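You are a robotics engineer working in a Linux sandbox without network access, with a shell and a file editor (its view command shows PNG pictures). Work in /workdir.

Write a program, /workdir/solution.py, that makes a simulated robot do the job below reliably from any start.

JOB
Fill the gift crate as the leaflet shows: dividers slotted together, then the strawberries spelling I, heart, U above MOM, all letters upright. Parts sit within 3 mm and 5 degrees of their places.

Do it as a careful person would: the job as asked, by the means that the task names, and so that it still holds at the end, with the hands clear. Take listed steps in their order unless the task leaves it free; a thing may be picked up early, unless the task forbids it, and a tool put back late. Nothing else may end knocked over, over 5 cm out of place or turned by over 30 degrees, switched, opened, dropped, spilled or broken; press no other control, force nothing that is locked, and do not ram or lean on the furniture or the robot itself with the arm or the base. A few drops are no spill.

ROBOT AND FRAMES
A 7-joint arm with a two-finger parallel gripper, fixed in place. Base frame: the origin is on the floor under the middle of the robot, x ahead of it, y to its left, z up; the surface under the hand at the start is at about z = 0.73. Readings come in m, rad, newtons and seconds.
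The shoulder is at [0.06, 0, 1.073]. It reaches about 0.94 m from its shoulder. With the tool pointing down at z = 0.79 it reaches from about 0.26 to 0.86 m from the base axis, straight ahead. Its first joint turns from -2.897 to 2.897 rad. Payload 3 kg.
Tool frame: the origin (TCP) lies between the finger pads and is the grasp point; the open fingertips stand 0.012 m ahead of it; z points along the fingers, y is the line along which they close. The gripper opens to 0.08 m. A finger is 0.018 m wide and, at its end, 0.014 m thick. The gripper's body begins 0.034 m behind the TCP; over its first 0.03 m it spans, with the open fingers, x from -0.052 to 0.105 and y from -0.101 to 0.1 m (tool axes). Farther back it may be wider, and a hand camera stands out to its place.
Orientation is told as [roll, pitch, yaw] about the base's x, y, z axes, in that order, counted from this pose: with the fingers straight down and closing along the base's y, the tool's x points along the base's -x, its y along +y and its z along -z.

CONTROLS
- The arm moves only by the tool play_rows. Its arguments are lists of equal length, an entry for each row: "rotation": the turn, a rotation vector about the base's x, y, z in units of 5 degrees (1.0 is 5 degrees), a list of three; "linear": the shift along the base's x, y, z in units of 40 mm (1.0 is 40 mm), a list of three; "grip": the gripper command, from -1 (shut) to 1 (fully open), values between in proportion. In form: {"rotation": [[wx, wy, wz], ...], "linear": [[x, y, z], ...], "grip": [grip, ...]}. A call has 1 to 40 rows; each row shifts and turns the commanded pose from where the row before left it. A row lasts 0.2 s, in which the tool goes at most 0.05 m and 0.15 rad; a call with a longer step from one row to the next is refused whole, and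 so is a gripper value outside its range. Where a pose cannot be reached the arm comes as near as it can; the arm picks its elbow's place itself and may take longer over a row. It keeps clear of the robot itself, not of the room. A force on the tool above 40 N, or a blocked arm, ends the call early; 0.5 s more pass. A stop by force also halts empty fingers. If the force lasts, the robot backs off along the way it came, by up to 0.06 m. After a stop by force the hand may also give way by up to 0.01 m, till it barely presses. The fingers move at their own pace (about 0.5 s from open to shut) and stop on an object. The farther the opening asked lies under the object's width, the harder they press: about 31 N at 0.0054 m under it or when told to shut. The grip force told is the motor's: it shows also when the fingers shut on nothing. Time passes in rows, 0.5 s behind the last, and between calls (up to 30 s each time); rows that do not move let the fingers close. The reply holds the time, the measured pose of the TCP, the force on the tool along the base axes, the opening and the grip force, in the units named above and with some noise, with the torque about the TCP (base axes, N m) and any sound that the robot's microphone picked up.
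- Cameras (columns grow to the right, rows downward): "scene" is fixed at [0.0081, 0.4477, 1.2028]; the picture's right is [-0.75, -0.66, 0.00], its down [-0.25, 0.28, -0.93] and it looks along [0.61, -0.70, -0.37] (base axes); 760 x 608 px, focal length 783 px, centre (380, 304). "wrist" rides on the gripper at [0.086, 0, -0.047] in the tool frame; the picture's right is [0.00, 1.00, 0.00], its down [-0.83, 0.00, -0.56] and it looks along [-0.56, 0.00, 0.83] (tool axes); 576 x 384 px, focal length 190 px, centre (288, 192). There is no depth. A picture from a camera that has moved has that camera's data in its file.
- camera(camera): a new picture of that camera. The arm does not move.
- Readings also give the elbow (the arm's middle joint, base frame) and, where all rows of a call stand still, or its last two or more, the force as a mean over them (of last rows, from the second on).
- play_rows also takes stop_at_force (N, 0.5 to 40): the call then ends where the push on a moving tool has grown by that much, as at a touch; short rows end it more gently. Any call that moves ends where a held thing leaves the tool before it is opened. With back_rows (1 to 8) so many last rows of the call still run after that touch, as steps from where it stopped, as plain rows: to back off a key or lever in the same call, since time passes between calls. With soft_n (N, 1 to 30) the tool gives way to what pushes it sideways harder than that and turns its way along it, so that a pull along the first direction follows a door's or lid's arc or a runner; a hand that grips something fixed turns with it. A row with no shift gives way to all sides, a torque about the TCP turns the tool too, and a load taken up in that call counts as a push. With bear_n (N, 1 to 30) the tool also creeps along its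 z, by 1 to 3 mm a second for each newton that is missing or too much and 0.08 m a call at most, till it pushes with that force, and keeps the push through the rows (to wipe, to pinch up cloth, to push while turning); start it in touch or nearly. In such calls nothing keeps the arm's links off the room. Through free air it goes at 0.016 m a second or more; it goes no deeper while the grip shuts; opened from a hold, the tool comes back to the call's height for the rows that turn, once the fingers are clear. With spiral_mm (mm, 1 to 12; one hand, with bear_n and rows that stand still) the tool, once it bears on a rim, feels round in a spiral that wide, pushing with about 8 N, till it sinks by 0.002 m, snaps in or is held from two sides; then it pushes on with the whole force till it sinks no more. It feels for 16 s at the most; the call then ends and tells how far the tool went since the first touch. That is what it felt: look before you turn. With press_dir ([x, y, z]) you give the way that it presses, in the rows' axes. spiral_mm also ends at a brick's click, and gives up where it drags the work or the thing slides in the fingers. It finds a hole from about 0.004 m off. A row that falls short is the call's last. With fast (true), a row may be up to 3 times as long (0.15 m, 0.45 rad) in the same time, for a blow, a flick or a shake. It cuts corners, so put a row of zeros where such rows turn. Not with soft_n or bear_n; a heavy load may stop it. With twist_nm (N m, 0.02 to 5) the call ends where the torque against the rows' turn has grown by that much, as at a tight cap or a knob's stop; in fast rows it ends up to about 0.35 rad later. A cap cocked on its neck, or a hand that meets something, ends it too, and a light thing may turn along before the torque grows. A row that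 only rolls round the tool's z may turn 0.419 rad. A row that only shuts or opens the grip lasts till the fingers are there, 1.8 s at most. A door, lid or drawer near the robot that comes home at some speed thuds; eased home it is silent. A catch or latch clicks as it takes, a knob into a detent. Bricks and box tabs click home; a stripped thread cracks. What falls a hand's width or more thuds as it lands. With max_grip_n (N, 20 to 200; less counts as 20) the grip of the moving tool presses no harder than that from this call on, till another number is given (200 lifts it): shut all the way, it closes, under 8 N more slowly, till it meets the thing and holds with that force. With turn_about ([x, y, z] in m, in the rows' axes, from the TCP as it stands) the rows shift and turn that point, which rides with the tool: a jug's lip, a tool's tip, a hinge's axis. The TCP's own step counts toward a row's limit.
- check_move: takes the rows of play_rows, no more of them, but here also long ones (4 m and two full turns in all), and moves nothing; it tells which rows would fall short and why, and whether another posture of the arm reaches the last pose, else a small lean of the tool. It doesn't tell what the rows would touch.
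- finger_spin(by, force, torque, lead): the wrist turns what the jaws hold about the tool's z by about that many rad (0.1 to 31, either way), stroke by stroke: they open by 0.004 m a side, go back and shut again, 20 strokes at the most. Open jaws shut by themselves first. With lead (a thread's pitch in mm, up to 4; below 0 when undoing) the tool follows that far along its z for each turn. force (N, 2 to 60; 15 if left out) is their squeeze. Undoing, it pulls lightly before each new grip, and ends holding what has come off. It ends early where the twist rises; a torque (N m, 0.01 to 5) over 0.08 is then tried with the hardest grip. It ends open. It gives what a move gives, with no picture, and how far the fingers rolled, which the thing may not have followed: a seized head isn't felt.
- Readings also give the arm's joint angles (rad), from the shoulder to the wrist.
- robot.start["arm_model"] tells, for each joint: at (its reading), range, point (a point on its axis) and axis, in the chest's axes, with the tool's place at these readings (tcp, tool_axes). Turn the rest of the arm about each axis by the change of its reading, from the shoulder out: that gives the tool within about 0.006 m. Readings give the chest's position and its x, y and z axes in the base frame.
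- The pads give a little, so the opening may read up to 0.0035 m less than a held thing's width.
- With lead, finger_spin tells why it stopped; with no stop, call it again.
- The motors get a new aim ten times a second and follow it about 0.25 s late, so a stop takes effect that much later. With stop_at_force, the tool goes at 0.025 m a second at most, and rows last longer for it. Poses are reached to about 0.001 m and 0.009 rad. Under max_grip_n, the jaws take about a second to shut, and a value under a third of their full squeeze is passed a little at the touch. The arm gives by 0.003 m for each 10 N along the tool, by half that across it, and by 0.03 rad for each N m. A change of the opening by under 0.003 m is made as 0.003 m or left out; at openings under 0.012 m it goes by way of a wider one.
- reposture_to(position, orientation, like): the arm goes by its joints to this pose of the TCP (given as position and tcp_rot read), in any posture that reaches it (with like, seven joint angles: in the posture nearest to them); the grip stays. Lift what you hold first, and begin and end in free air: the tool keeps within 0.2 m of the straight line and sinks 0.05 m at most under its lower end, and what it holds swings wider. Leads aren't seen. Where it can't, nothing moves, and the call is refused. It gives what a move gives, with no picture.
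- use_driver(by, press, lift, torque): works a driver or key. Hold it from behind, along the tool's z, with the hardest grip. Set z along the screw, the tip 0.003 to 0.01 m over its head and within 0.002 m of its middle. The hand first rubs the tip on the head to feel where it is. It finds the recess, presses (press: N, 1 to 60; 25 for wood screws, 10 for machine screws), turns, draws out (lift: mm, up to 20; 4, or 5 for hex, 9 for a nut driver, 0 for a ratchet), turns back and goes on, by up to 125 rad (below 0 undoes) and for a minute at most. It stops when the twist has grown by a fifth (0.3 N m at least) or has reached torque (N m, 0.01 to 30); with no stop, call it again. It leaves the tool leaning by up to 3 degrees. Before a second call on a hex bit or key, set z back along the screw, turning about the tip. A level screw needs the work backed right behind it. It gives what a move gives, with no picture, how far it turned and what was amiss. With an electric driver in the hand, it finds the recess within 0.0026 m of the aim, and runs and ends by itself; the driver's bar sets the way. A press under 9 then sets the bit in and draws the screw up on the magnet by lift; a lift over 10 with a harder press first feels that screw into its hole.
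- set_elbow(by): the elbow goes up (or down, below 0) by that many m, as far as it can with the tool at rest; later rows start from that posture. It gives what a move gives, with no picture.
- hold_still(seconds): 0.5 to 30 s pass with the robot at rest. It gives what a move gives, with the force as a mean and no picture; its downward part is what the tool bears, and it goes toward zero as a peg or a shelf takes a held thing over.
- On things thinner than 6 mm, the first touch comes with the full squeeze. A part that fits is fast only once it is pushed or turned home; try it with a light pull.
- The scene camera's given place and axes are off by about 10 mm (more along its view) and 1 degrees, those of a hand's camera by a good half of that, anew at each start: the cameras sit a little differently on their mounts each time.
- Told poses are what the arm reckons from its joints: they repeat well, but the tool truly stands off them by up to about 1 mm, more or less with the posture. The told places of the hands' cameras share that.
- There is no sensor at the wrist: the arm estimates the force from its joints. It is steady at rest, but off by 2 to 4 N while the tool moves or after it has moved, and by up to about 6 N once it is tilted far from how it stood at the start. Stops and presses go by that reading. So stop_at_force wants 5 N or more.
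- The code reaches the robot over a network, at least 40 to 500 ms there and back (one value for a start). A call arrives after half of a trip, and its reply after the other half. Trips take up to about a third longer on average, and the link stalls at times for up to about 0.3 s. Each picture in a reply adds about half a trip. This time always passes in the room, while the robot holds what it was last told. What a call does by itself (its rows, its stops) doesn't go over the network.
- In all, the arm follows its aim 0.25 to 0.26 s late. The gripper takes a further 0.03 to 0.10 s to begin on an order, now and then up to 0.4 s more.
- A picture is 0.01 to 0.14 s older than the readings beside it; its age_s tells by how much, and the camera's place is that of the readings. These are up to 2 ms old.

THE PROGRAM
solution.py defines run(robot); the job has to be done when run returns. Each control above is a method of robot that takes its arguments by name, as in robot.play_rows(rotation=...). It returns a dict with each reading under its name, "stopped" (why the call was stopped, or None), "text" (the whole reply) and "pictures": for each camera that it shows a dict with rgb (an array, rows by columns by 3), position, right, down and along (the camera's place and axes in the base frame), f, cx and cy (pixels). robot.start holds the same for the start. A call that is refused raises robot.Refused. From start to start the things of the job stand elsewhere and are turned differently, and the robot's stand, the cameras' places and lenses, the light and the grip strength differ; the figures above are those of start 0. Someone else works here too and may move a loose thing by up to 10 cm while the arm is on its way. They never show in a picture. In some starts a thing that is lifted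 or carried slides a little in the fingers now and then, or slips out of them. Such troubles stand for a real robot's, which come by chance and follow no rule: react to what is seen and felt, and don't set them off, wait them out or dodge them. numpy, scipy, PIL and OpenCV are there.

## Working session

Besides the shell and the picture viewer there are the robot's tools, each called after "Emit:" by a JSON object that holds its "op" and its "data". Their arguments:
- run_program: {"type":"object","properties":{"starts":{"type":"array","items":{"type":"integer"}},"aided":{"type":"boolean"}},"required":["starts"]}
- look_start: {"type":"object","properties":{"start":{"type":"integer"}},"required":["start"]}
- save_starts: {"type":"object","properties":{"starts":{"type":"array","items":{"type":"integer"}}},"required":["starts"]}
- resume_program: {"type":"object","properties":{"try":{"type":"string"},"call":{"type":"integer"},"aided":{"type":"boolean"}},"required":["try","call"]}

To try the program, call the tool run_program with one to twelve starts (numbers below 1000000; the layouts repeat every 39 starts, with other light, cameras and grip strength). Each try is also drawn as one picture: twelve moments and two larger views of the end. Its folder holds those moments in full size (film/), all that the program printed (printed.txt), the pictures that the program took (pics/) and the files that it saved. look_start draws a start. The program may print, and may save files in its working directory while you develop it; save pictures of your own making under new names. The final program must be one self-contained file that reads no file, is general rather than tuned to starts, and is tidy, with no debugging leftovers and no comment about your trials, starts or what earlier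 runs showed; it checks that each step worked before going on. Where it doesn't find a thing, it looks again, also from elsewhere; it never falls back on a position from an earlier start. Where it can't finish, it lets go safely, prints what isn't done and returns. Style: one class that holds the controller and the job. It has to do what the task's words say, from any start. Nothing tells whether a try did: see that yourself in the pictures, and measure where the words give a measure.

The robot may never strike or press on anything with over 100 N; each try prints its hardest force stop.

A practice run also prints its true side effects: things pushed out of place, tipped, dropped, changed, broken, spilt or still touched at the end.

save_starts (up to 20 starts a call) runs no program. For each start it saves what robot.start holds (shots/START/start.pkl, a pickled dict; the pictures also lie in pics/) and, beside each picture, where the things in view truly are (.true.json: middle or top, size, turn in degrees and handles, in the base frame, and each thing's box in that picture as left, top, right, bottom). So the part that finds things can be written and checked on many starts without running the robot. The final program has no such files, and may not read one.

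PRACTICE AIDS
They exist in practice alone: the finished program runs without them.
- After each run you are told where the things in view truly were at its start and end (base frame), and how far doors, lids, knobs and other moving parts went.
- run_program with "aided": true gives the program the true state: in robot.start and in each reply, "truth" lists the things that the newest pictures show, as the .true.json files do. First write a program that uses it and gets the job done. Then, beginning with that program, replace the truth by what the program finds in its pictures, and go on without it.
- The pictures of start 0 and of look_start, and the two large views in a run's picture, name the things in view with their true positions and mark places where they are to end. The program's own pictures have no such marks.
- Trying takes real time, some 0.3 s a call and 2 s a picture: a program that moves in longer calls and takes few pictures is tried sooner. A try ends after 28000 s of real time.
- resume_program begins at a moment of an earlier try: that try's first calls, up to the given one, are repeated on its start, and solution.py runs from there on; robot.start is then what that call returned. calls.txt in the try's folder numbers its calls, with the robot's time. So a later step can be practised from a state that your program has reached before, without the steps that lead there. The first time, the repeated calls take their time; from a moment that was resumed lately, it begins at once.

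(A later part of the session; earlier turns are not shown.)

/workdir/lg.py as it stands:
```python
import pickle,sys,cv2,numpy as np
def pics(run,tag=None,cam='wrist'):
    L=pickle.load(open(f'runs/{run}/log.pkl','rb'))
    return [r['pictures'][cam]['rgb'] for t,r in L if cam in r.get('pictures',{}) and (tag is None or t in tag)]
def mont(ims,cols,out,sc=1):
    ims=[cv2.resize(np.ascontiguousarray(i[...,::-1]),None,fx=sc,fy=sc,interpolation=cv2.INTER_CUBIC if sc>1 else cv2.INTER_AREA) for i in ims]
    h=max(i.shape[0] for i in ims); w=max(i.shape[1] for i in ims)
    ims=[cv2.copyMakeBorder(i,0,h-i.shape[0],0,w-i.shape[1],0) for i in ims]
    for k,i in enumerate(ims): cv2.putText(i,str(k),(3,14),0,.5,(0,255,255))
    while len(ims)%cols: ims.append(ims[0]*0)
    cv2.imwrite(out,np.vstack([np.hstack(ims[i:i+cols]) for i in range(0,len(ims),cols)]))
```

```bash
cd /workdir; cat src/d_plan.py src/b_shapes.py
```

```text
# ---------------------------------------------------------------- what the arm can do

PLACES = [SimpleNamespace(shape=shape, within=level(x * MM, y * MM, CRATE_FLOOR, yaw * DEG))
          for shape, x, y, yaw in (
              (LONG, 0, 0, 0), (SHORT, -28, 0, 90), (SHORT, 28, 0, 90),
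              (BERRY_I, -56, 34, 0), (BERRY_HEART, 0, 34, 0), (BERRY_U, 56, 34, 0),
              (BERRY_M, -56, -34, 0), (BERRY_O, 0, -34, 0), (BERRY_M, 56, -34, 0))]
EMPTY_PASS_Z = TABLE_Z + 76 * MM
LADEN_PASS_Z = TABLE_Z + 51 * MM
HOVER = 48 * MM
OPEN = 80 * MM
RELEASE_LEANS = np.array([turn(y=pitch * DEG) @ turn(x=roll * DEG)
                          for pitch in range(-35, 66, 5) for roll in range(-15, 16, 5)])

# How the fingers raise a divider that lies on the rim. Each step gives, in mm, the first pad's place from the
# divider's foot, the opening, and the height over the rim of the ledges behind the pads.
SCOOP = ((-6, 36, -3), (-2, 20, -3), (-2, 20, 9), (-2, 16, 12), (-2, 12, 15), (-2, 7, 16), (-2, 7, 28))


def wrist_turn(hand):
    """The hand's yaw as the last joint has to make it."""
    return wrap(yaw_of(hand) - azimuth(hand[:3, 3]) - 45 * DEG) + 45 * DEG


def wrist_strain(hand):
    return abs(wrist_turn(hand) - 45 * DEG)


def reachable(hand, margin=6 * MM):
    axis = hand[:3, 2]
    flange = hand[:3, 3] + 0.207 * axis
    inward = SHOULDER - flange
    wrist = flange + 0.088 * unit(inward - axis * (inward @ axis))
    return 0.27 < norm(wrist - SHOULDER) < 0.7194 - margin and wrist_strain(hand) < 155 * DEG - tilt_of(hand) / 3


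def between(start, goal, step, swing):
    """Poses from start to goal, a row apart, that turn the way round which the wrist can go."""
    ends = []
    for hand in (start, goal):
        lean = to_twist(hand @ level(0, 0, 0, -yaw_of(hand)))[3:]
        ends.append(np.r_[hand[:3, 3], lean, azimuth(hand[:3, 3]) + wrist_turn(hand)])
    span = ends[1] - ends[0]
    count = int(max(norm(span[:3]) / step, (norm(span[3:6]) + abs(span[6])) / swing)) + 1
    return [frame(turn(*each[3:6]) @ turn(z=each[6]), each[:3]) for each in np.linspace(*ends, count + 1)[1:]]


def outward(point):
    return np.array([np.cos(azimuth(point)), np.sin(azimuth(point)), 0])


def pulled_in(hand, by):
    return frame(None, -by * outward(hand[:3, 3])) @ hand


def within_reach(hand):
    return pulled_in(hand, max(0, norm(hand[:2, 3] - SHOULDER[:2]) - 0.785))


def backed(hand, by=HOVER):
    return hand @ level(0, 0, by)


def clearance(hand, opening, things):
    """The least gap between the hand and any of the things."""
    boxes = hand_boxes(opening)
    return min([1] + [gap_to_boxes(apply(inv(hand) @ other.pose, other.shape.solid), boxes)
                      for other in things if apart(other.pose, hand) < 0.5])


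def headroom(hand, opening, things):
    """How far the hand may sink before it is too near the table, the crate's floor or the rack's."""
    corners = apply(hand, corners_of(hand_boxes(opening)))
    floor = np.full(corners.shape[:2], TABLE_Z)
    for other in things:
        if other.shape is CRATE or other.shape is RACK:
            size = other.shape.plate[1]
            floor[(np.abs(apply(inv(other.pose), corners)[..., :2]) < size[:2] + 2 * MM).all(2)] = TABLE_Z + size[2]
    floor[:-3] += 1.5 * MM
    floor[-3:] += 4 * MM
    return (corners[..., 2] - floor).min()


def hold(cost, hand, opening, kind, spare=0.0):
    """A way to grip a part. Spare is how much higher than the hand's given pose it still works."""
    return SimpleNamespace(cost=cost + wrist_strain(hand) / 2, hand=hand, opening=opening, kind=kind, spare=spare)


def grips_across(part):
    """Grips of a berry's egg from above its letter: deep or shallow, upright or leaning."""
    base = part.pose if tilt_of(part.pose) > 8 * DEG else level(*part.pose[:3, 3], yaw_of(part.pose))
    for pitch, roll, yaw in product(range(-30, 31, 5), range(-20, 21, 5), (90, -90)):
        centred = base @ frame(turn(y=roll * DEG) @ turn(x=pitch * DEG) @ turn(z=yaw * DEG),
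                               (0, BERRY_WIDEST, BERRY_AXIS))
        deepest = 4.5 - 0.11 * abs(pitch) - 0.17 * abs(roll)
        lean = np.hypot(pitch, 1.3 * roll) + 25 * (abs(roll) > 5 or abs(pitch) > 20) + 2 * (yaw < 0)
        for cost, depth, opening in ((0, deepest, 50), (4, deepest, 43), (12, min(deepest, -1), 43), (20, -5.5, 43)):
            yield hold(lean + cost, backed(centred, FINGERTIP - depth * MM), opening * MM, "across")


def tilt_left(up):
    """The tilts that a held berry has at each of the RELEASE_LEANS, given its up in the hand's frame."""
    return np.arccos(np.clip(RELEASE_LEANS[:, 2] @ up, -1, 1))


def pinches(part):
    """Grips of a fallen berry wherever two sides of it face each other, best where the hand can then right it."""
    middle = middle_of(part)
    cloud = (apply(part.pose, part.shape.hull) - middle) / MM
    aside, tip = np.array(list(product((-7, 0, 7), (-12, -8, -4, 0, 3, 6, 9, 12)))).T[..., None]
    for pitch, roll, yaw in product(range(-30, 61, 10), (-15, 0, 15), range(0, 360, 10)):
        rotation = turn(z=yaw * DEG) @ turn(y=pitch * DEG) @ turn(x=roll * DEG)
        local = cloud @ rotation
        x, y, z = local.T
        path = (np.abs(x - aside) < 8) & (z > tip + 1)
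        touches = []
        for side in (-1, 1):
            reach = np.where(path, side * y, -99)
            share = np.exp((reach - reach.max(1, keepdims=True)) / 0.7)
            touches.append(share @ local / share.sum(1, keepdims=True))
        span, centre = touches[1] - touches[0], (touches[1] + touches[0]) / 2
        skew = np.hypot(span[:, 0], span[:, 2]) / np.maximum(span[:, 1], 1)
        slope = 1 - span[:, 1] / np.ptp(y)
        left = tilt_left(part.pose[:3, 2] @ rotation).min() / DEG
        costs = (15 + 0.1 * np.hypot(pitch, 2 * roll) + np.clip(0.7 * (left - 15), 0, 35) + 150 * slope + 150 * skew ** 2
                 + 1.5 * np.clip(tip[:, 0] + 5 - centre[:, 2], 0, 5) + 0.5 * np.abs(aside[:, 0] - centre[:, 0]))
        for k in np.flatnonzero((slope < 0.25) & (skew < 0.45) & (centre[:, 2] < tip[:, 0] + 14)):
            hand = frame(rotation, middle) @ level(aside[k, 0] * MM, centre[k, 1] * MM, FINGERTIP + tip[k, 0] * MM)
            yield hold(costs[k], hand, (span[k, 1] + 12) * MM, "pinch")


def spots_along(shape):
    """Where along a divider it may be gripped, each with its cost: best where the fingers fit into the crate."""
    best = 17 if shape is SHORT else -3
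    for along in [best, *range(-60, 61, 10)]:
        if abs(along) < shape.length / MM / 2 - 12:
            yield 0.15 * abs(along - best) + 25 * (not fingers_fit(shape, along * MM)), along * MM


def fingers_fit(shape, along):
    return shape is LONG or 14 * MM < abs(along) < 52 * MM


def divider_grips(part):
    """Grips by the faces of a divider that stands or leans, by the edges of one that lies, and the scoop."""
    length_way, up = part.pose[:3, 0], part.pose[:3, 2]
    for flip in (1, -1):
        across = unit(np.cross((0, 0, 1), flip * length_way))
        line = frame(np.c_[flip * length_way, across, np.cross(flip * length_way, across)], middle_of(part))
        slope, roll = np.arcsin(line[2, 0]), np.arctan2(-up @ across, up @ line[:3, 2])
        standing = abs(np.cos(roll)) > 0.64
        lean = wrap(2 * roll + (0 if standing else np.pi)) / 2
        for (cost, along), share, pitch in product(spots_along(part.shape), (0, 0.5, 1), {0, round(slope / DEG / 3) * 3}):
            rolled = np.clip(share * lean, -22 * DEG, 22 * DEG)
            rotation = turn(y=pitch * DEG) @ turn(x=rolled)
            cost += 0.5 * abs(lean - rolled) / DEG + 0.1 * abs(rolled) / DEG + 0.3 * abs(pitch)
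            if standing:
                hand = line @ frame(rotation, (along, *turn(x=lean)[1:, 2] * 6 * MM))
                yield hold(cost, backed(hand, 6 * MM), 22 * MM, "faces")
                yield hold(cost + 8, backed(hand, 9 * MM), 14 * MM, "faces")
            else:
                hand = line @ frame(rotation, (along, 0, 0))
                yield hold(cost + 30, backed(hand, FINGERTIP - 6 * MM), 36 * MM, "edges", 6.5 * MM)
                yield hold(cost + 36, backed(hand, FINGERTIP - 6 * MM), 30 * MM, "edges", 6.5 * MM)
                yield hold(cost + 42, backed(hand, FINGERTIP - 1.5 * MM), 30 * MM, "edges", 2 * MM)
        on_rim = abs(line[2, 3] - TABLE_Z - CRATE_HEIGHT - 2 * MM) < 3 * MM
        if on_rim and not standing and abs(slope) < 3 * DEG and abs(lean) < 10 * DEG:
            for cost, along in spots_along(part.shape):
                under = level(*line[:2, 3], TABLE_Z + CRATE_HEIGHT, np.arctan2(line[1, 0], line[0, 0]))
                scoop = hold(cost, under @ level(along, 0, -9 * MM), SCOOP[0][1] * MM, "scoop")
                scoop.side = np.sign(up @ across)
                yield scoop


def grips(part):
    if is_divider(part.shape):
        return list(divider_grips(part))
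    tilt = tilt_of(part.pose)
    return [*(grips_across(part) if tilt < 40 * DEG else ()), *(pinches(part) if tilt > 8 * DEG else ())]


def misplacement(part, target):
    """How far a part's middle lies from where the target has it, and by how much it is turned. The ends of a
    divider are hidden in their slots, where it can't lie much off lengthwise."""
    shift, flips = apply(inv(target), middle_of(part)) - part.shape.middle, (0,)
    if is_divider(part.shape):
        shift[0], flips = max(0, abs(shift[0]) - 5 * MM), (0, np.pi)
    return norm(shift), min(swing_between(target @ level(0, 0, 0, flip), part.pose) for flip in flips)


def divider_feet(part, target):
    """Where the two ends of a divider's foot are in its target's frame."""
    return apply(inv(target) @ part.pose, [(side * part.shape.length / 2, 0, 0) for side in (-1, 1)])


def is_in_slots(part, target):
    feet = divider_feet(part, target)
    return (tilt_of(part.pose) < 12 * DEG and abs(feet[:, 0].sum()) < 12 * MM
            and (np.abs(feet[:, 1]) < 3.5 * MM).all() and (feet[:, 2] < DIVIDER_HEIGHT - 5 * MM).all())


def is_over(pose, crate):
    return (np.abs(apply(inv(crate), pose[:3, 3])[:2]) < CRATE_HALF).all()

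# ---------------------------------------------------------------- shapes of the things

def along_lines(lines, step):
    """Points and their directions along straight lines given by their two ends."""
    points, directions = [], []
    for start, end, *own_step in lines:
        start, span = np.array(start, float), np.subtract(end, start)
        count = max(1, round(norm(span) / (own_step[0] if own_step else step)))
        points.append(start + np.outer((np.arange(count) + 0.5) / count, span))
        directions.append(np.tile(unit(span), (count, 1)))
    return np.vstack(points), np.vstack(directions)


def crate_shape():
    (x, y), (xi, yi), top, floor = CRATE_HALF, CRATE_INNER, CRATE_HEIGHT, CRATE_FLOOR
    mouth, slot = 6 * MM, 2.2 * MM
    lines = []
    for a, b in product((1, -1), repeat=2):
        for z in (0, top):
            lines += [((0, a * y, z), (b * x, a * y, z)), ((a * x, 0, z), (a * x, b * y, z))]
        lines += [((0, a * yi, floor), (b * xi, a * yi, floor), 10 * MM),
                  ((a * xi, 0, floor), (a * xi, b * yi, floor), 10 * MM),
                  ((a * xi, b * mouth, top), (a * xi, b * yi, top)),
                  ((0, a * yi, top), (b * (SLOT_X - mouth), a * yi, top)),
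                  ((b * (SLOT_X + mouth), a * yi, top), (b * xi, a * yi, top)),
                  ((a * x, b * y, 0), (a * x, b * y, top))]
        sides = [(a * xi, b * slot), (b * (SLOT_X - slot), a * yi), (b * (SLOT_X + slot), a * yi)]
        lines += [((u, v, floor + 3 * MM), (u, v, top - 5 * MM)) for u, v in sides]
    points, directions = along_lines(lines, 5 * MM)
    walls = [box(-x, x, a * yi, a * y, 0, top) for a in (1, -1)]
    walls += [box(a * xi, a * x, -y, y, 0, top) for a in (1, -1)]
    return SimpleNamespace(name="crate", points=points, directions=directions, body=None,
                           solid=points[points[:, 2] > floor], plate=box(-x, x, -y, y, 0, floor),
                           boxes=np.array(walls + [box(-x, x, -y, y, 0, floor)]))


def rack_shape():
    x, y = 95 * MM, 60 * MM
    lines = [line for a in (1, -1) for z in (0, RACK_TOP)
             for line in (((-x, a * y, z), (x, a * y, z)), ((a * x, -y, z), (a * x, y, z)))]
    points, directions = along_lines(lines, 5 * MM)
    cleats = [(side * u * MM, k * RACK_PITCH + v * MM, RACK_TOP + 8 * MM)
              for side, u, k, v in product((1, -1), (47, 55, 63), (-1, 0, 1), (-9, -3, 3, 9))]
    plate = box(-x, x, -y, y, 0, RACK_TOP)
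    return SimpleNamespace(name="rack", points=points, directions=directions, body=None,
                           solid=np.array(cleats), plate=plate, boxes=np.array([plate]))


def leaflet_shape():
    """A board that leans back from its front edge, where its origin lies."""
    x, depth, top = 0.21, 0.15, 0.265
    steps = [box(-x, x, (k + 0.5) / 12 * depth, depth, 0, (k + 0.45) / 12 * top) for k in range(12)]
    board = [(u, v * depth, v * top) for u in np.linspace(-x, x, 29) for v in np.linspace(0, 1, 21)]
    return SimpleNamespace(name="leaflet", body=None, solid=np.array(board), boxes=np.array(steps))


def divider_shape(name, length, notches, notched_edge):
    """A slat along x whose notches reach from one edge (0 below, 1 above) to its middle."""
    x, y, top = length / 2, 2 * MM, DIVIDER_HEIGHT
    cuts = [-x] + [notch + side * 5 * MM for notch in notches for side in (-1, 1)] + [x]
    rim, back = (0, top) if notched_edge == 0 else (top, 0)
    lines, sides = [], []
    for a in (1, -1):
        lines += [((u, a * y, rim), (v, a * y, rim)) for u, v in zip(cuts[::2], cuts[1::2])]
        lines += [((-x, a * y, back), (x, a * y, back))]
        lines += [((a * x, -0.6 * y, z), (a * x, 0.6 * y, z), 0.6 * MM) for z in (0, top)]
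        lines += [((a * x, b * y, 0), (a * x, b * y, top), 3 * MM) for b in (1, -1)]
        sides += [((notch + b * 2.2 * MM, a * y, 0.85 * rim + 0.15 * back),
                   (notch + b * 2.2 * MM, a * y, 0.55 * rim + 0.45 * back), 2.4 * MM)
                  for notch in notches for b in (1, -1)]
    points, directions = along_lines(lines + sides, 5 * MM)
    middle = np.array([0, 0, top / 2])
    faces = np.sign(points - middle) * (np.abs(points - middle) > np.array([x, y, top / 2]) - 1e-6)
    return SimpleNamespace(
        name=name, points=points, directions=directions, faces=faces, notches=along_lines(sides, MM)[0],
        body=None, solid=points, length=length, middle=middle, boxes=np.array([box(-x, x, -y, y, 0, top)]))


def evenly_around(count):
    """Directions spread evenly over the sphere."""
    z, angle = np.linspace(-1, 1, count), np.arange(count) * np.pi * (3 - np.sqrt(5))
    return np.c_[np.sqrt(1 - z ** 2) * np.cos(angle), np.sqrt(1 - z ** 2) * np.sin(angle), z]


def egg_radius(y):
    return np.interp(y, EGG_Y, EGG_RADII)


def cup_radii(z):
    return CUP_FOOT + np.multiply.outer(z / CUP_HEIGHT, CUP_RIM - CUP_FOOT)


def oval(radii, z, count):
    angle = np.arange(count) * 2 * np.pi / count
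    return np.c_[radii[0] * np.cos(angle), radii[1] * np.sin(angle), np.full(count, z)]


def behind_berry(points, towards):
    """Which of a berry's own points its egg or its cup hides in these directions."""
    x, y, z = (points[:, None] + np.arange(1, 46, 2)[:, None] * MM * towards[..., None, :]).transpose(2, 0, 1)
    wall = np.hypot(*(np.stack([x, y], -1) / cup_radii(np.clip(z, 0, CUP_HEIGHT))).transpose(2, 0, 1))
    in_cup = (z > 0.3 * MM) & (z < CUP_HEIGHT - 0.3 * MM) & (wall < 0.97)
    return (in_cup | (np.hypot(x, z - BERRY_AXIS) < egg_radius(y) - 0.6 * MM)).any(1)


def berry_form():
    """What all berries share: an egg that lies along y in an oval cup, with leaves at +y. Its skin is
    a sample of the surface, with the area that each point shows towards each of the DIRECTIONS."""
    outward = oval((1, 1), 0, 40)[:, [0, 2, 1]]
    egg = EGG_RADII[:, None, None] * outward + np.c_[0 * EGG_Y, EGG_Y, 0 * EGG_Y + BERRY_AXIS][:, None]
    egg_normals = unit(outward - np.gradient(EGG_RADII, EGG_Y)[:, None, None] * np.array([0, 1, 0]))
    egg, egg_normals = egg.reshape(-1, 3), egg_normals.reshape(-1, 3)
    ball = evenly_around(170)
    on_egg = (unit(egg - [0, 0, BERRY_AXIS]) @ ball.T).argmax(0)
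    on_egg = on_egg[egg[on_egg, 2] > CUP_HEIGHT]
    wall = np.vstack([oval(cup_radii(z), z, 22) for z in np.array([2, 6, 10]) * MM])
    foot = np.vstack([oval(CUP_FOOT * size, 0, count) for size, count in ((0.2, 3), (0.55, 9), (0.88, 16))])
    gap = np.vstack([oval(CUP_RIM * size, CUP_HEIGHT, 26) for size in (0.76, 0.93)])
    gap = gap[np.hypot(gap[:, 0], CUP_HEIGHT - BERRY_AXIS) > egg_radius(gap[:, 1])]
    leaves = np.vstack([outward[::5] * r * MM + [0, (21.5 + 0.4 * r) * MM, BERRY_AXIS] for r in (5, 11)])
    parts = [(COAT, egg[on_egg], egg_normals[on_egg], 25), (CUP, wall, unit(wall * [1, 0.7, 0] - [0, 0, 9 * MM]), 25),
             (CUP, foot, [0, 0, -1], 32), (GAP, gap, [0, 0, 1], 18), (LEAF, leaves, [0, 0, 0], 10)]
    skin = np.vstack([points for _, points, _, _ in parts])
    kinds = np.concatenate([[kind] * len(points) for kind, points, _, _ in parts])
    facing = np.vstack([np.broadcast_to(normals, points.shape) * area for _, points, normals, area in parts])
    shown = np.where(kinds == LEAF, 10, np.maximum(DIRECTIONS @ facing.T, 0))
    shown *= np.array([~behind_berry(skin, direction) for direction in DIRECTIONS])
    solid = np.vstack([skin[kinds != GAP], oval(CUP_RIM, CUP_HEIGHT, 30)])
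    hull = np.vstack([egg[1::2], leaves] + [oval(cup_radii(z), z, 40) for z in np.linspace(0, CUP_HEIGHT, 4)])
    return SimpleNamespace(body=egg, body_normals=egg_normals, skin=skin, kinds=kinds, solid=solid, hull=hull,
                           shown=(shown / shown.sum(1).mean()).astype(np.float32), middle=np.array([0, 0, 17 * MM]),
                           boxes=np.array([box(-18, 18, -6, 21, 0, 32), box(-11, 11, -24, 27, 0, 38)]) * MM)


def berry_shape(name, letter_sign, colour, strokes):
    """A berry with a raised letter that is lighter (+1) or darker (-1) than its coat. Strokes are
    given in mm as seen from above."""
    def on_coat(flat):
        r = egg_radius(flat[:, 1]) + 0.6 * MM
        return np.c_[flat, BERRY_AXIS + np.sqrt(r ** 2 - flat[:, 0] ** 2)]

    lines = [(a, b) for stroke in strokes for a, b in zip(stroke, stroke[1:])]
    flat, flat_directions = along_lines(np.array(lines) * MM, 1.2 * MM)
    points, body, normals = on_coat(flat), BERRY.body, BERRY.body_normals
    to_letter = norm(body[:, None] - points, axis=2)
    bare = (to_letter.min(1) > 3 * MM) & (body[:, 2] > 17 * MM) & (np.abs(body[:, 1] + 2 * MM) < 19 * MM)
    return SimpleNamespace(
        **vars(BERRY), name=name, points=points, normals=normals[to_letter.argmin(0)],
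        directions=unit(on_coat(flat + 1e-4 * flat_directions) - points), letter_sign=letter_sign,
        colour=np.array(colour), coat=body[bare][::3], coat_normals=normals[bare][::3])


def finger_boxes(opening, margin=0.0):
    """The fingers in the hand's frame: the pads, and the wider parts behind them."""
    gap = opening / 2
    boxes = [box(-x, x, side * (gap + y0), side * (gap + y1), z0, z1) for side in (1, -1)
             for x, y0, y1, z0, z1 in np.array([(9, 0, 14, -12, 10), (11, 4, 22, 6, 22),
                                                (12, 2, 30, 20, 50)]) * MM]
    return np.array(boxes) + np.array([[-margin], [margin]])


def hand_boxes(opening):
    body, camera = box(-40, 52, -101, 101, 34, 120), box(-108, -40, -25, 25, 30, 90)
    wrist = box(-70, 70, -70, 70, 120, 300)
    return np.vstack([finger_boxes(opening), np.array([body, camera, wrist]) * MM])


def thing(shape, pose, sure=True):
    return SimpleNamespace(shape=shape, pose=pose, sure=sure)


def is_divider(shape):
    return shape is LONG or shape is SHORT


def mirrored(half):
    return [half, [(-x, y) for x, y in half]]


DIRECTIONS = evenly_around(1200)
NEAREST_DIRECTION = cKDTree(DIRECTIONS)
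BERRY_SWEEP = np.linspace(0, np.pi, 33)
EGG_Y = -23.5 * MM + 43.5 * MM * (1 - np.cos(BERRY_SWEEP)) / 2
EGG_RADII = CubicSpline(np.linspace(0, np.pi, 9), [0, 4.7, 9.1, 13.0, 16.1, 17.3, 16.1, 10.9, 0],
                        bc_type="natural")(BERRY_SWEEP) * MM
CUP_FOOT, CUP_RIM, CUP_HEIGHT = np.array([16, 20]) * MM, np.array([20.5, 25]) * MM, 11 * MM
COAT, CUP, GAP, LEAF, LETTER = range(5)
CUP_COLOUR, GAP_COLOUR = np.array([0.35, -0.06, -1.25]), np.array([0.25, 0.05, -1.95])
LEAF_COLOUR, SLAT_COLOUR = np.array([0.05, -0.35, -1.1]), np.array([0.26, -0.17, -0.25])
BERRY = berry_form()
CRATE = crate_shape()
RACK = rack_shape()
LEAFLET = leaflet_shape()
LONG = divider_shape("long divider", 172 * MM, (-SLOT_X, SLOT_X), 1)
SHORT = divider_shape("short divider", 140 * MM, (0,), 0)
BERRY_I = berry_shape("berry I", -1, (0.135, 0.11, 0.15), [
    [(0, -5), (0, 13.2)], [(-5.4, -5), (5.4, -5)], [(-5.4, 13.2), (5.4, 13.2)]])
BERRY_HEART = berry_shape("berry heart", 1, (0.95, 0.13, -0.6), mirrored(
    [(0, 8.3), (0.9, 10.6), (3.6, 12.8), (7.6, 12.0), (9.6, 8.2), (7.8, 3.4), (1.0, -3.2), (0, -5)]))
BERRY_U = berry_shape("berry U", -1, (0.40, 0.24, -0.05), mirrored(
    [(7.3, 13.2), (7.3, 1.0), (6.3, -2.0), (3.7, -4.2), (0, -5)]))
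BERRY_M = berry_shape("berry M", 1, (0.27, 0.04, -0.9), mirrored([(8.2, -6), (8.2, 13.3), (0, 0.3)]))
BERRY_O = berry_shape("berry O", -1, (0.34, -0.21, -0.35), mirrored(
    [(7.3 * np.sin(a), 4.1 + 9.1 * np.cos(a)) for a in np.linspace(0, np.pi, 9)]))
BERRIES = (BERRY_I, BERRY_HEART, BERRY_U, BERRY_M, BERRY_O)
```

```bash
cd /workdir; sed -n 292,302p src/e_job.py; ./tr.sh 020_start8 0 200 | tail -50
```

```text
        return found

    def search_for(self, shape, last_seen=None):
        """Looks for a part where it was last seen and then all over the table, however it may lie."""
        see = self.see_dividers if is_divider(shape) else self.see_berries
        wanted = sum(each is shape for each in self.missing())
        if last_seen is None:
            see(self.locate_crate())
            kin = [part.pose[:3, 3] for part in self.loose if is_divider(part.shape) == is_divider(shape)]
            if kin:
                see(self.look_over(np.mean(kin, axis=0), 0.11 if is_divider(shape) else 0.17, 0.02))
145/45 !! take: ('it is out of reach')
151/48 is_seated False off 253.6mm 106.9deg rel [48.9, 245.5, -3.0, 63.1]
151/48 plan_grip(short<319 539 732 y119 t91> q0.76 e0.76 m1.00 n1.19/0.06, <494 361 735 y55 t0>)
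151/48 !! plan_grip: ('it is out of reach')
151/48 !! take: ('it is out of reach')
157/51 is_seated False off 253.4mm 107.1deg rel [49.0, 245.4, -3.2, 63.1]
157/51 plan_grip(short<319 539 732 y119 t91> q0.80 e0.80 m1.00 n1.19/0.04, <494 361 735 y55 t0>)
157/51 !! plan_grip: ('it is out of reach')
157/51 !! take: ('it is out of reach')
163/54 is_seated False off 253.3mm 106.9deg rel [48.7, 245.3, -2.9, 63.1]
163/54 plan_grip(short<319 539 732 y118 t91> q0.74 e0.74 m1.00 n1.19/0.05, <494 361 735 y55 t0>)
163/54 !! plan_grip: ('it is out of reach')
163/54 !! take: ('it is out of reach')
169/57 is_seated False off 253.4mm 106.9deg rel [48.8, 245.4, -3.1, 63.0]
169/57 plan_grip(short<319 539 732 y118 t91> q0.73 e0.73 m1.00 n1.19/0.05, <494 361 735 y55 t0>)
169/57 !! plan_grip: ('it is out of reach')
169/57 !! take: ('it is out of reach')
175/60 is_seated False off 253.4mm 106.8deg rel [48.8, 245.3, -2.8, 63.2]
175/60 plan_grip(short<319 539 732 y119 t91> q0.77 e0.77 m1.00 n1.19/0.05, <494 361 735 y55 t0>)
175/60 !! plan_grip: ('it is out of reach')
175/60 !! take: ('it is out of reach')
181/63 is_seated False off 253.4mm 106.9deg rel [48.8, 245.4, -3.2, 63.0]
181/63 plan_grip(short<319 539 732 y118 t91> q0.73 e0.73 m1.00 n1.19/0.04, <494 361 735 y55 t0>)
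181/63 !! plan_grip: ('it is out of reach')
181/63 !! take: ('it is out of reach')
187/66 is_seated False off 253.3mm 106.8deg rel [48.8, 245.2, -3.1, -116.9]
187/66 plan_grip(short<319 539 732 y-61 t91> q0.71 e0.71 m1.00 n1.19/0.04, <494 361 735 y55 t0>)
187/66 !! plan_grip: ('it is out of reach')
187/66 !! take: ('it is out of reach')
193/69 is_seated False off 253.4mm 106.9deg rel [48.8, 245.4, -3.0, -116.9]
193/69 plan_grip(short<319 539 732 y-61 t91> q0.75 e0.75 m1.00 n1.19/0.04, <494 361 735 y55 t0>)
193/69 !! plan_grip: ('it is out of reach')
193/69 !! take: ('it is out of reach')
199/72 is_seated False off 253.4mm 106.9deg rel [48.8, 245.4, -3.0, -116.8]
199/72 plan_grip(short<319 539 732 y-61 t91> q0.76 e0.76 m1.00 n1.19/0.04, <494 361 735 y55 t0>)
199/72 !! plan_grip: ('it is out of reach')
199/72 !! take: ('it is out of reach')
205/75 is_seated False off 253.6mm 106.8deg rel [48.9, 245.5, -3.2, -117.0]
205/75 plan_grip(short<319 539 732 y-61 t91> q0.77 e0.77 m1.00 n1.19/0.04, <494 361 735 y55 t0>)
205/75 !! plan_grip: ('it is out of reach')
205/75 !! take: ('it is out of reach')
211/78 is_seated False off 253.4mm 106.9deg rel [48.9, 245.3, -2.9, -116.9]
211/78 plan_grip(short<319 539 732 y-61 t91> q0.76 e0.76 m1.00 n1.19/0.05, <494 361 735 y55 t0>)
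211/78 !! plan_grip: ('it is out of reach')
211/78 !! take: ('it is out of reach')
217/81 is_seated False off 253.4mm 106.9deg rel [48.9, 245.3, -3.0, -116.8]
217/81 plan_grip(short<319 539 732 y-61 t91> q0.80 e0.80 m1.00 n1.19/0.04, <494 361 735 y55 t0>)
217/81 !! plan_grip: ('it is out of reach')
217/81 !! take: ('it is out of reach')
217/81 = False
```

```bash
cd /workdir; ./tr.sh 020_start6 0 400 | grep -n -i heart | head -40; cat dbg.py
```

```text
97:186/58 see_berries (heart<512 -214 730> q0.92, M<689 -299 733> q0.76, M<609 -301 732> q0.75, I<610 -372 731> q0.50, O<697 -370 732> q0.43, U<698 -242 732> q0
98:188/59 see_berries (I<609 -368 734> q0.97, M<688 -296 734> q0.95, M<608 -297 734> q0.92, U<688 -226 733> q0.86, O<690 -367 731> q0.75, heart<512 -214 730> q0
110:209/65 see_part heart<513 -215 731 y-22 t0> q0.75 TRUTH d[-0.5, -0.7, 1.5] tilt0 dyaw-1
114:216/66 see_held heart<579 11 779 y-20 t3> q0.69 inhand [-0.2, -5.9, -27.1, 3.2, 0.2, -1.6] TRUTH d[0.2, -0.2, 1.0] tilt0 dyaw-2
116:226/69 = heart<579 7 735 y-18 t0> q0.77 e0.87 m0.57 TRUTH d[0.8, -0.2, -0.1] tilt0 dyaw-1
119:228/70 see_part heart<579 7 735 y-18 t0> q0.77 e0.87 m0.57 TRUTH d[0.8, -0.2, -0.1] tilt0 dyaw-1
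124:235/70 search_for(heart, [0.58, 0.008, 0.767])
125:241/73 see_berries (heart<580 7 736> q0.91, M<689 -300 733> q0.70, U<689 -229 731> q0.60, M<608 -297 734> q0.92, O<690 -367 731> q0.75)
127:243/74 see_part heart<580 6 738 y-24 t0> q0.83 TRUTH d[-0.4, -1.4, 2.6] tilt0 dyaw-1
132:250/74 search_for(heart, [0.58, 0.006, 0.767])
133:256/77 see_berries (heart<581 7 735> q0.91, M<689 -299 733> q0.71, U<690 -230 731> q0.62, M<608 -297 734> q0.92, O<690 -367 731> q0.75)
135:258/78 see_part heart<581 6 737 y-24 t1> q0.68 TRUTH d[0.7, -0.8, 1.7] tilt0 dyaw-0
139:265/78 search_for(heart, [0.582, 0.007, 0.769])
140:271/81 see_berries (heart<574 3 736> q0.88, M<689 -300 734> q0.71, U<689 -229 732> q0.63, M<608 -297 734> q0.92, O<690 -367 731> q0.75)
142:273/82 see_part heart<573 3 738 y-46 t0> q0.89 TRUTH d[-1.0, -0.9, 2.5] tilt0 dyaw-1
147:280/82 search_for(heart, [0.574, 0.003, 0.767])
148:286/85 see_berries (heart<576 2 735> q0.87, M<612 -305 731> q0.79, M<689 -300 734> q0.70, U<690 -229 731> q0.62, O<690 -367 731> q0.75)
150:288/86 see_part heart<575 2 738 y-47 t0> q0.80 TRUTH d[-0.9, -1.2, 2.5] tilt0 dyaw0
155:295/86 search_for(heart, [0.576, 0.002, 0.766])
157:301/89 = heart<577 -2 735 y-45 t0> q0.79 e0.89 m0.60 TRUTH d[0.4, -0.0, -0.3] tilt0 dyaw-0
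158:307/92 = heart<577 -2 735 y-46 t0> q0.77 e0.87 m0.57 TRUTH d[0.4, 0.2, -0.1] tilt0 dyaw-1
160:309/93 see_part heart<577 -2 735 y-46 t0> q0.77 e0.87 m0.57 TRUTH d[0.4, 0.2, -0.1] tilt0 dyaw-1
164:316/93 search_for(heart, [0.577, -0.002, 0.765])
166:322/96 = heart<560 -9 735 y-59 t0> q0.78 e0.89 m0.57 TRUTH d[-0.3, 0.2, -0.3] tilt0 dyaw-0
167:328/99 = heart<561 -9 735 y-59 t0> q0.76 e0.87 m0.55 TRUTH d[-0.1, 0.3, -0.1] tilt0 dyaw-1
169:330/100 see_part heart<561 -9 735 y-59 t0> q0.76 e0.87 m0.55 TRUTH d[-0.1, 0.3, -0.1] tilt0 dyaw-1
174:337/100 search_for(heart, [0.561, -0.009, 0.765])
175:343/103 see_berries (heart<560 -9 736> q0.90, M<609 -300 733> q0.75, M<689 -299 734> q0.71, U<691 -231 730> q0.62, O<690 -367 731> q0.75)
177:345/104 see_part heart<560 -9 738 y-63 t0> q0.79 TRUTH d[-0.8, -0.4, 2.2] tilt0 dyaw-1
182:352/104 search_for(heart, [0.56, -0.01, 0.767])
183:358/107 see_berries (heart<559 -10 736> q0.89, M<608 -299 732> q0.74, M<689 -299 733> q0.71, U<691 -231 730> q0.62, O<690 -367 731> q0.75)
185:360/108 see_part heart<560 -10 736 y-67 t1> q0.89 TRUTH d[0.0, 0.1, 0.4] tilt0 dyaw-0
189:370/111 = heart<561 -10 735 y-67 t0> q0.76 e0.88 m0.55 TRUTH d[0.3, 0.3, -0.1] tilt0 dyaw-1
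192:372/112 see_part heart<561 -10 735 y-67 t0> q0.76 e0.88 m0.55 TRUTH d[0.3, 0.3, -0.1] tilt0 dyaw-1
197:379/112 search_for(heart, [0.562, -0.011, 0.767])
198:385/115 see_berries (heart<561 -14 737> q0.90, M<608 -299 733> q0.78, M<690 -301 733> q0.73, U<691 -231 730> q0.62, O<690 -367 731> q0.75)
200:387/116 see_part heart<562 -13 736 y-72 t0> q0.87 TRUTH d[-0.5, -0.3, 0.1] tilt0 dyaw-1
205:394/116 search_for(heart, [0.562, -0.013, 0.766])
206:400/119 see_berries (heart<561 -13 736> q0.89, M<608 -299 732> q0.76, M<689 -300 733> q0.71, U<691 -231 730> q0.62, O<690 -367 731> q0.75)
208:402/120 see_part heart<562 -13 736 y-77 t1> q0.86 TRUTH d[-0.1, -0.4, 0.8] tilt0 dyaw-1


# ================= DEV ONLY
import pickle as _pk, time as _tm, traceback as _tb, sys as _sys
_DROP=None
_LOG=[]; _TXT=[]; _DEP=[0]; _U=np.array([MM,MM,MM,DEG,DEG,DEG])
def _fmt(x):
    if isinstance(x,np.ndarray) and x.shape==(4,4): return '<%.1f %.1f %.1f y%.1f t%.1f>'%(*(x[:3,3]*1e3),yaw_of(x)/DEG,tilt_of(x)/DEG)
    if isinstance(x,np.ndarray) and x.shape==(6,): return str((x/_U).round(1).tolist())
    if isinstance(x,np.ndarray): return str(x.round(3).tolist()) if x.size<7 else 'arr'
    if isinstance(x,SimpleNamespace):
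        if hasattr(x,'image'): return 'view'
        if hasattr(x,'shape'): return x.shape.name+(_fmt(x.pose) if hasattr(x,'pose') else '')+(' q%.2f'%x.quality if hasattr(x,'quality') else '')+(' e%.2f m%.2f'%(x.edges,x.merit) if hasattr(x,'edges') else '')+(' n%.2f/%.2f'%tuple(x.notch) if hasattr(x,'notch') else '')
        if hasattr(x,'cost'): return '%s c%.0f o%.0f %s'%(x.kind,x.cost,x.opening*1e3,_fmt(x.hand))
        return getattr(x,'name','ns')
    if isinstance(x,(tuple,list)): return '('+', '.join(map(_fmt,x[:9]))+')'
    if isinstance(x,float): return '%.4f'%x
    return str(x)
def _say(s): _TXT.append('  '*_DEP[0]+s)
class _Proxy:
    def __init__(s,r): s.r=r; s.start=r.start; s.Refused=r.Refused; _LOG.append(('start',r.start)); s.n=0; s.p=0; s.job=None; s.dropped=set(); s.rng=np.random.default_rng(int(_tm.time()*1e3)%2**31)
    def __getattr__(s,name):
        def f(**kw):
            j=s.job; cut=False
            if name=='play_rows' and j.held and len(kw['grip'])>5 and 'stop_at_force' not in kw and _DROP:
                key=j.held.shape.name+str(len(j.filled)); rate=_DROP[0 if j.held.shape.body is None else 1]
                if key not in s.dropped and s.rng.random()<rate:
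                    k=int(s.rng.uniform(.15,.95)*len(kw['grip'])); cut=True; kw={a:b[:k+2] for a,b in kw.items()}; kw['grip']=[-1 if i<k else 1 for i in range(len(kw['grip']))]
                s.dropped.add(key)
            r=getattr(s.r,name)(**kw)
            if cut: r=dict(r,stopped='DEV DROP the held thing left the tool'); j.opening=.08
            s.n+=1; r2=dict(r); j=s.job
            if name=='camera':
                r2['state']=dict(mount=j.mount,crate=j.crate and j.crate.pose,held=j.held and (j.held.shape.name,j.held.pose.copy()),loose=[(p.shape.name,p.pose) for p in j.loose if p.sure],rack=j.rack and j.rack.pose,stray=j.stray and (j.stray.shape.name,j.stray.pose),width=j.width,leaflet=j.leaflet and j.leaflet.pose,filled=sorted(j.filled))
                _say('#%d PIC %d'%(s.n,s.p)); s.p+=1
            else:
                t=r['text'].split('\n'); snd=[l for l in t if 'ound' in l or 'heard' in l]
                _say('#%d t%.0f %s rows %d -> %s y%.1f w%.1f gf%.0f F%s %s %s'%(s.n,r['time'],name,len(kw.get('grip',[])),(np.array(r['position'])*1e3).round(1).tolist(),r['tcp_rot'][2]/DEG,r['grip_width']*1e3,r['gripper_force'],np.round(r['force']).tolist(),(r['stopped'] or '')[:60] or ('REACH' if 'reach' in r['text'] else ''),snd or ''))
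            _LOG.append(('pic' if name=='camera' else name,r2)); return r
        return f
_QUIET={'read','play','path','move','contents','things','missing','goals','look','note_loose','note_crate','set_grip','target','found','forget','lowest','check_held','stations','travel','look_over','is_ready','put','advance','approach','see_leaflet_'}
_KEY={'long divider':'long','short divider':'short','berry I':'white','berry heart':'red','berry U':'pink','berry M':'brown','berry O':'beige'}
def _truth(f):
    tr=[r for t,r in _LOG if r.get('truth')]
    if not tr: return ''
    c=[t for r in tr[-3:][::-1] for t in r['truth'] if t['name'].startswith(_KEY[f.shape.name])]
    if not c: return 'TRUTH none'
    p=apply(f.pose,[0,MM,19*MM] if f.shape.body is not None else f.shape.middle); t=min(c,key=lambda t:round(norm(t['centre']-p)/.02))
    return 'TRUTH d%s tilt%d dyaw%.0f'%(((p-t['centre'])*1e3).round(1).tolist(),t['tilt'],wrap(2*(np.arctan2(f.pose[1,0],f.pose[0,0])-t['yaw']*DEG))/2/DEG)
def _wrap(name,fn):
    def g(self,*a,**k):
        _say(name+_fmt(a)); i=len(_TXT); _DEP[0]+=1
        try: r=fn(self,*a,**k)
        except Exception as e: _DEP[0]-=1; _say('!! %s: %r'%(name,e)); raise
        _DEP[0]-=1; x=''
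        if name=='see_crate': x=' '+_fmt(self.crate)
        if name in('see_berries','see_dividers'): x=' '+_fmt(self.loose)
        if name=='see_held' and self.held: x=' inhand '+_fmt(to_twist(inv(level(0,0,0,round(yaw_of(self.held.pose)/(np.pi/2))*np.pi/2))@self.held.pose))
        if name in('find_in','see_part','see_held') and r is not None: x+=' '+_truth(r)
        if name=='is_seated': x=' off %.1fmm %.1fdeg'%tuple(np.array(misplacement(a[0],self.target(a[1])))/[MM,DEG])
        if name=='is_seated':
            w=inv(self.target(a[1]))@a[0].pose; x+=' rel %s'%np.r_[w[:3,3]*1e3,yaw_of(w)/DEG].round(1).tolist()
        if name=='calibrate': x=_fmt(to_twist(self.mount))
        if name=='see_leaflet': x=_fmt(self.leaflet)
        if r is not None or x:
            if len(_TXT)==i: _TXT[-1]+=' = '+_fmt(r)+x
            else: _say('= '+_fmt(r)+x)
        return r
    return g
for _n,_f in list(vars(GiftCrateJob).items()):
    if callable(_f) and not _n.startswith('_') and _n not in _QUIET and not isinstance(_f,staticmethod): setattr(GiftCrateJob,_n,_wrap(_n,_f))
_fa=find_anyhow
def find_anyhow(views,guess,known,radius):
    f=_fa(views,guess,known,radius)
    _LOG.append(('find',dict(pic=sum(t=='pic' for t,r in _LOG),guess=(guess.shape.name,guess.pose),known=[(k.shape.name,k.pose) for k in known],radius=radius,pose=f.pose))); return f
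def run(robot):
    p=_Proxy(robot); t0=_tm.process_time()
    try:
        p.job=GiftCrateJob(p); p.job.run()
    except BaseException: print(_tb.format_exc()[-500:])
    tr=[r for t,r in _LOG if r.get('truth')]
    if tr:
        T=tr[-1]['truth']; c=[t for t in T if t['name']=='gift crate']
        if c and p.job.crate:
            C=level(*c[0]['centre'][:2],.73,c[0]['yaw']*DEG)
            if abs(wrap(yaw_of(C)-yaw_of(p.job.crate.pose)))>1.5: C=C@level(0,0,0,np.pi)
            o=[]
            for k,pl in enumerate(PLACES):
                b=pl.shape.body is not None; P=C@pl.within@level(0,MM*b,0); key=['long','short','short','white','red','pink','brown','beige','brown'][k]
                c=[t for t in T if t['name'].startswith(key)]
                if not c: o.append(key+'?'); continue
                t=min(c,key=lambda t:norm(np.array(t['centre'][:2])-P[:2,3])); d=apply(inv(P),t['centre'])*1e3; a=wrap(t['yaw']*DEG-yaw_of(P))
                o.append('%.0f,%.0f,%.0f/%.0f%s'%(d[0],d[1],t['foot_top_z'][0]*1e3-736,(a if b else wrap(2*a)/2)/DEG,'t%d'%t['tilt'] if t['tilt'] else ''))
            print('ERR',' '.join(o))
    print('calls',p.n,'pics',p.p,'cpu %.0f'%(_tm.process_time()-t0))
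    open('trace.txt','w').write('\n'.join(_TXT)+'\n'); _pk.dump(_LOG,open('log.pkl','wb'))
```

```bash
cd /workdir; ./tr.sh 020_start6 108 22; grep -n -A22 '^ *#228 ' runs/020_start6/trace.txt | cut -c1-170
```

```text
237
209/65 see_part heart<513 -215 731 y-22 t0> q0.75 TRUTH d[-0.5, -0.7, 1.5] tilt0 dyaw-1
209/65 plan_grip across c0 o50 <516 -208 758 y67 t0>
212/65 = -0.0006
214/65 set_berry(4)
216/66 see_held heart<579 11 779 y-20 t3> q0.69 inhand [-0.2, -5.9, -27.1, 3.2, 0.2, -1.6] TRUTH d[0.2, -0.2, 1.0] tilt0 dyaw-2
218/66 = 0.0002
226/69 = heart<579 7 735 y-18 t0> q0.77 e0.87 m0.57 TRUTH d[0.8, -0.2, -0.1] tilt0 dyaw-1
226/69 is_seated False off 2.6mm 0.4deg rel [1.3, -2.2, 0.0, 0.4]
226/69 plan_grip across c30 o43 <582 15 772 y71 t0>
228/70 see_part heart<579 7 735 y-18 t0> q0.77 e0.87 m0.57 TRUTH d[0.8, -0.2, -0.1] tilt0 dyaw-1
228/70 plan_grip across c30 o43 <582 15 772 y71 t0>
231/70 = -0.0006
233/70 #233 t490 play_rows rows 4 -> [582.9, 15.4, 786.2] y71 w0 gf25 F[1.0, 0.0, 4.0] stopped in row 4: the held thing left the tool; the commande
233/70 !! take: ('it slipped out of the fingers')
235/70 search_for(heart, [0.58, 0.008, 0.767])
241/73 see_berries (heart<580 7 736> q0.91, M<689 -300 733> q0.70, U<689 -229 731> q0.60, M<608 -297 734> q0.92, O<690 -367 731> q0.75)
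241/73 plan_grip across c59 o43 <583 15 773 y65 t0>
243/74 see_part heart<580 6 738 y-24 t0> q0.83 TRUTH d[-0.4, -1.4, 2.6] tilt0 dyaw-1
243/74 plan_grip across c51 o43 <583 14 775 y65 t0>
246/74 = 0.0003
248/74 #248 t531 play_rows rows 4 -> [583.2, 14.0, 787.6] y65 w8 gf0 F[1.0, -0.0, 0.0] stopped in row 4: the held thing left the tool; the commande
248/74 !! take: ('it slipped out of the fingers')
495:      #228 PIC 70
496-      see_part(view, berry heart<579.5 7.9 735.9 y-18.7 t0.1> q0.77 e0.87 m0.57) = berry heart<579.5 7.9 735.9 y-18.7 t0.1> q0.77 e0.87 m0.57 TRUTH d[0.8, -0.2, -0.1]
497-      plan_grip(berry heart<579.5 7.9 735.9 y-18.7 t0.1> q0.77 e0.87 m0.57, <579.0 10.4 735.9 y-19.1 t0.1>) = across c30 o43 <582.1 15.5 772.9 y71.3 t0.0>
498-      #229 t482 play_rows rows 2 -> [582.7, 16.1, 821.3] y71.0 w42.6 gf0 F[2.0, -0.0, 0.0]  
499-      #230 t484 play_rows rows 2 -> [582.2, 16.3, 803.1] y71.3 w42.6 gf0 F[1.0, -0.0, 2.0]  
500-      feel(<582.1 15.5 772.9 y71.3 t0.0>)
501-        #231 t486 play_rows rows 8 -> [582.3, 15.6, 772.3] y71.3 w42.6 gf0 F[0.0, -0.0, 0.0]  
502-      = -0.0006
503-      #232 t488 play_rows rows 2 -> [582.5, 15.6, 773.2] y71.3 w29.4 gf19 F[-0.0, 0.0, 3.0]  
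504-      #233 t490 play_rows rows 4 -> [582.9, 15.4, 786.2] y71.3 w0.0 gf25 F[1.0, 0.0, 4.0] stopped in row 4: the held thing left the tool; the commande 
505-    !! take: RuntimeError('it slipped out of the fingers')
506-    back_off()
507-      #234 t491 play_rows rows 2 -> [582.4, 15.3, 785.6] y71.3 w10.1 gf1 F[0.0, 0.0, 2.0]  
508-      #235 t493 play_rows rows 4 -> [581.9, 15.6, 815.4] y71.3 w10.1 gf0 F[2.0, -0.0, 0.0]  
509-    search_for(berry heart, [0.58, 0.008, 0.767])
510-      look_around([0.58, 0.008, 0.767], 0.1700)
511-        #236 t495 play_rows rows 6 -> [580.5, 7.5, 899.6] y91.0 w80.1 gf0 F[-0.0, 0.0, -0.0]  
512-        #237 PIC 71
513-        #238 t499 play_rows rows 14 -> [580.0, 7.8, 899.8] y6.0 w80.1 gf0 F[0.0, 0.0, 0.0]  
514-        #239 PIC 72
515-        #240 t503 play_rows rows 14 -> [580.3, 8.0, 899.8] y-79.0 w80.1 gf0 F[2.0, -1.0, -0.0]  
516-        #241 PIC 73
517-      = (view, view, view)
```

```bash
cd /workdir; ./tr.sh 020_start8 0 400 | grep -n -B25 -m1 'out of reach' | cut -c1-190
```

```text
43-87/27 plan_grip faces c0 o22 <339 626 761 y119 t0>
44-90/27 = -0.0009
45-92/27 insert_divider(1)
46-94/28 see_held short<446 389 768 y56 t0> q1.00 inhand [-16.8, -0.4, -22.7, 0.0, 0.3, -0.3] TRUTH d[0.0, -2.4, 0.1] tilt0 dyaw0
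47-96/28 = 0.0020
48-104/31 = short<448 392 736 y55 t0> q0.89 e0.89 m1.00 n0.03/-0.03 TRUTH d[1.2, -0.9, 0.2] tilt0 dyaw-0
49-104/31 is_seated True off 0.5mm 0.2deg rel [-0.7, -0.4, 0.4, 0.1]
50-104/31 fill(2)
51-104/31 plan_grip faces c0 o22 <304 608 761 y119 t0>
52-106/32 see_part short<312 592 737 y119 t0> q1.00 TRUTH d[0.8, -1.5, -0.2] tilt0 dyaw-0
53-106/32 plan_grip faces c0 o22 <304 607 761 y119 t0>
54-109/32 = -0.0002
55-111/32 insert_divider(2)
56-112/32 #112 t245 play_rows rows 6 -> [366.1, 535.6, 804.7] y99 w79 gf0 F[0.0, -1.0, 0.0] DEV DROP the held thing left the tool
57-112/32 !! aim_at: ('it slipped out of the fingers')
58-112/32 !! insert_divider: ('it slipped out of the fingers')
59-112/32 search_for(short, [0.369, 0.518, 0.793])
60-118/35 see_dividers ()
61-124/38 plan_grip edges c43 o30 <303 550 749 y119 t11>
62-126/39 see_part short<322 541 741 y118 t113> q0.99 e0.99 m0.96 n1.15/0.07 TRUTH d[0.4, -1.1, -0.1] tilt114 dyaw0
63-126/39 plan_grip edges c43 o30 <303 550 749 y119 t11>
64-129/39 = -0.0001
65-131/39 !! take: ('the fingers missed it')
66-139/42 is_seated False off 253.4mm 107.6deg rel [49.0, 245.4, -2.8, 63.1]
67-139/42 plan_grip(short<319 539 732 y119 t92> q0.84 e0.84 m1.00 n1.20/0.04, <494 361 735 y55 t0>)
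68:139/42 !! plan_grip: ('it is out of reach')
```

```bash
cd /workdir; cat dev.py show.py; python show.py 020_start8 39,41
```

```text
import glob,pickle,json,time
for f in sorted(glob.glob('/workdir/src/[a-z]_*.py')): exec(compile(open(f).read(),f,'exec'))
from lg import mont
np.set_printoptions(suppress=True,linewidth=200)
def load(run): return pickle.load(open(f'/workdir/runs/{run}/log.pkl','rb'))
def told(p): return make_view(p).told
def toolpose(r): return frame(Rotation.from_euler('xyz',r['tcp_rot']).as_matrix(),r['position'])
def wviews(L,tags,mount=np.eye(4),margin=6*MM):
    nominal=inv(toolpose(L[0][1]))@told(L[0][1]['pictures']['wrist']); out=[]; w=.08
    for t,r in L:
        w=r.get('grip_width',w)
        if t in tags and 'wrist' in r.get('pictures',{}):
            v=make_view(r['pictures']['wrist'],mount); v.tool=v.told@inv(nominal); v.screens=[(v.tool,finger_boxes(w,margin))]; v.truth=r.get('truth'); v.w=w; out.append(v)
    return out
def tpose(t):
    T=level(*t['centre'][:2],t['foot_top_z'][0],t['yaw']*DEG)
    return T@level(0,-MM,0) if 'straw' in t['name'] else T
def draw(v,items,sc=2):
    im=cv2.resize(np.clip(255*(v.image/255)**.8,0,255).astype(np.uint8),None,fx=sc,fy=sc,interpolation=cv2.INTER_CUBIC)
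    for shape,pose in items:
        m=match_edges(v,shape,pose,2)
        for q,n,o,w in zip(m.pixels,m.normals,m.offsets,m.weights):
            q=(q-o*n+.5)*sc-.5; cv2.circle(im,(int(q[0]*8),int(q[1]*8)),6,(0,255,0) if w>.5 and abs(o)<.9 else (255,0,255),-1,cv2.LINE_AA,3)
    return im
RUNS=['006_start%d'%i for i in (1,2,7,9,12,14,16,21,29,33)]
NAMES={'white':BERRY_I,'red':BERRY_HEART,'pink':BERRY_U,'brown':BERRY_M,'beige':BERRY_O,'long':LONG,'short':SHORT}
NS=SimpleNamespace
U=np.array([MM,MM,MM,DEG,DEG,DEG])
def pviews(run):
    L=load(run); nominal=inv(toolpose(L[0][1]))@told(L[0][1]['pictures']['wrist']); out=[]
    for t,r in L:
        if t=='pic' and 'wrist' in r['pictures']:
            s=r['state']; v=make_view(r['pictures']['wrist'],s['mount']); v.hand=v.told@inv(nominal); v.screens=[(v.hand,finger_boxes(s['width'],MM))]; v.truth=r.get('truth'); v.state=s; out.append(v)
    return out
SH={s.name:s for s in BERRIES+(LONG,SHORT)}
def crop(v,items,pt,half=40,sc=6):
    c=project(v,apply(inv(v.pose),pt)); im=draw(v,items,sc); im=cv2.copyMakeBorder(im,*[half*sc]*4,0)
    x,y=((c+.5)*sc).astype(int)+half*sc; return im[max(y-half*sc,0):y+half*sc,max(x-half*sc,0):x+half*sc]
import sys
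from dev import *
run=sys.argv[1]; V=pviews(run); idx=[int(a) for a in sys.argv[2].split(',')]; ims=[]
for k in idx:
    v=V[k]; im=np.clip(255*(v.image/255)**.8,0,255).astype(np.uint8); ims.append(im)
    if v.truth and len(sys.argv)>3:
        for t in v.truth:
            if any(w in t['name'] for w in sys.argv[3].split(',')): print(k,t['name'],t['centre'],t['yaw'],t['tilt'],t['foot_top_z'],t['size'],'in hand',(apply(inv(v.hand),t['centre'])*1e3).round(1))
mont(ims,3 if len(ims)>4 or len(ims)==3 else 2,'v/a.png',1)
```

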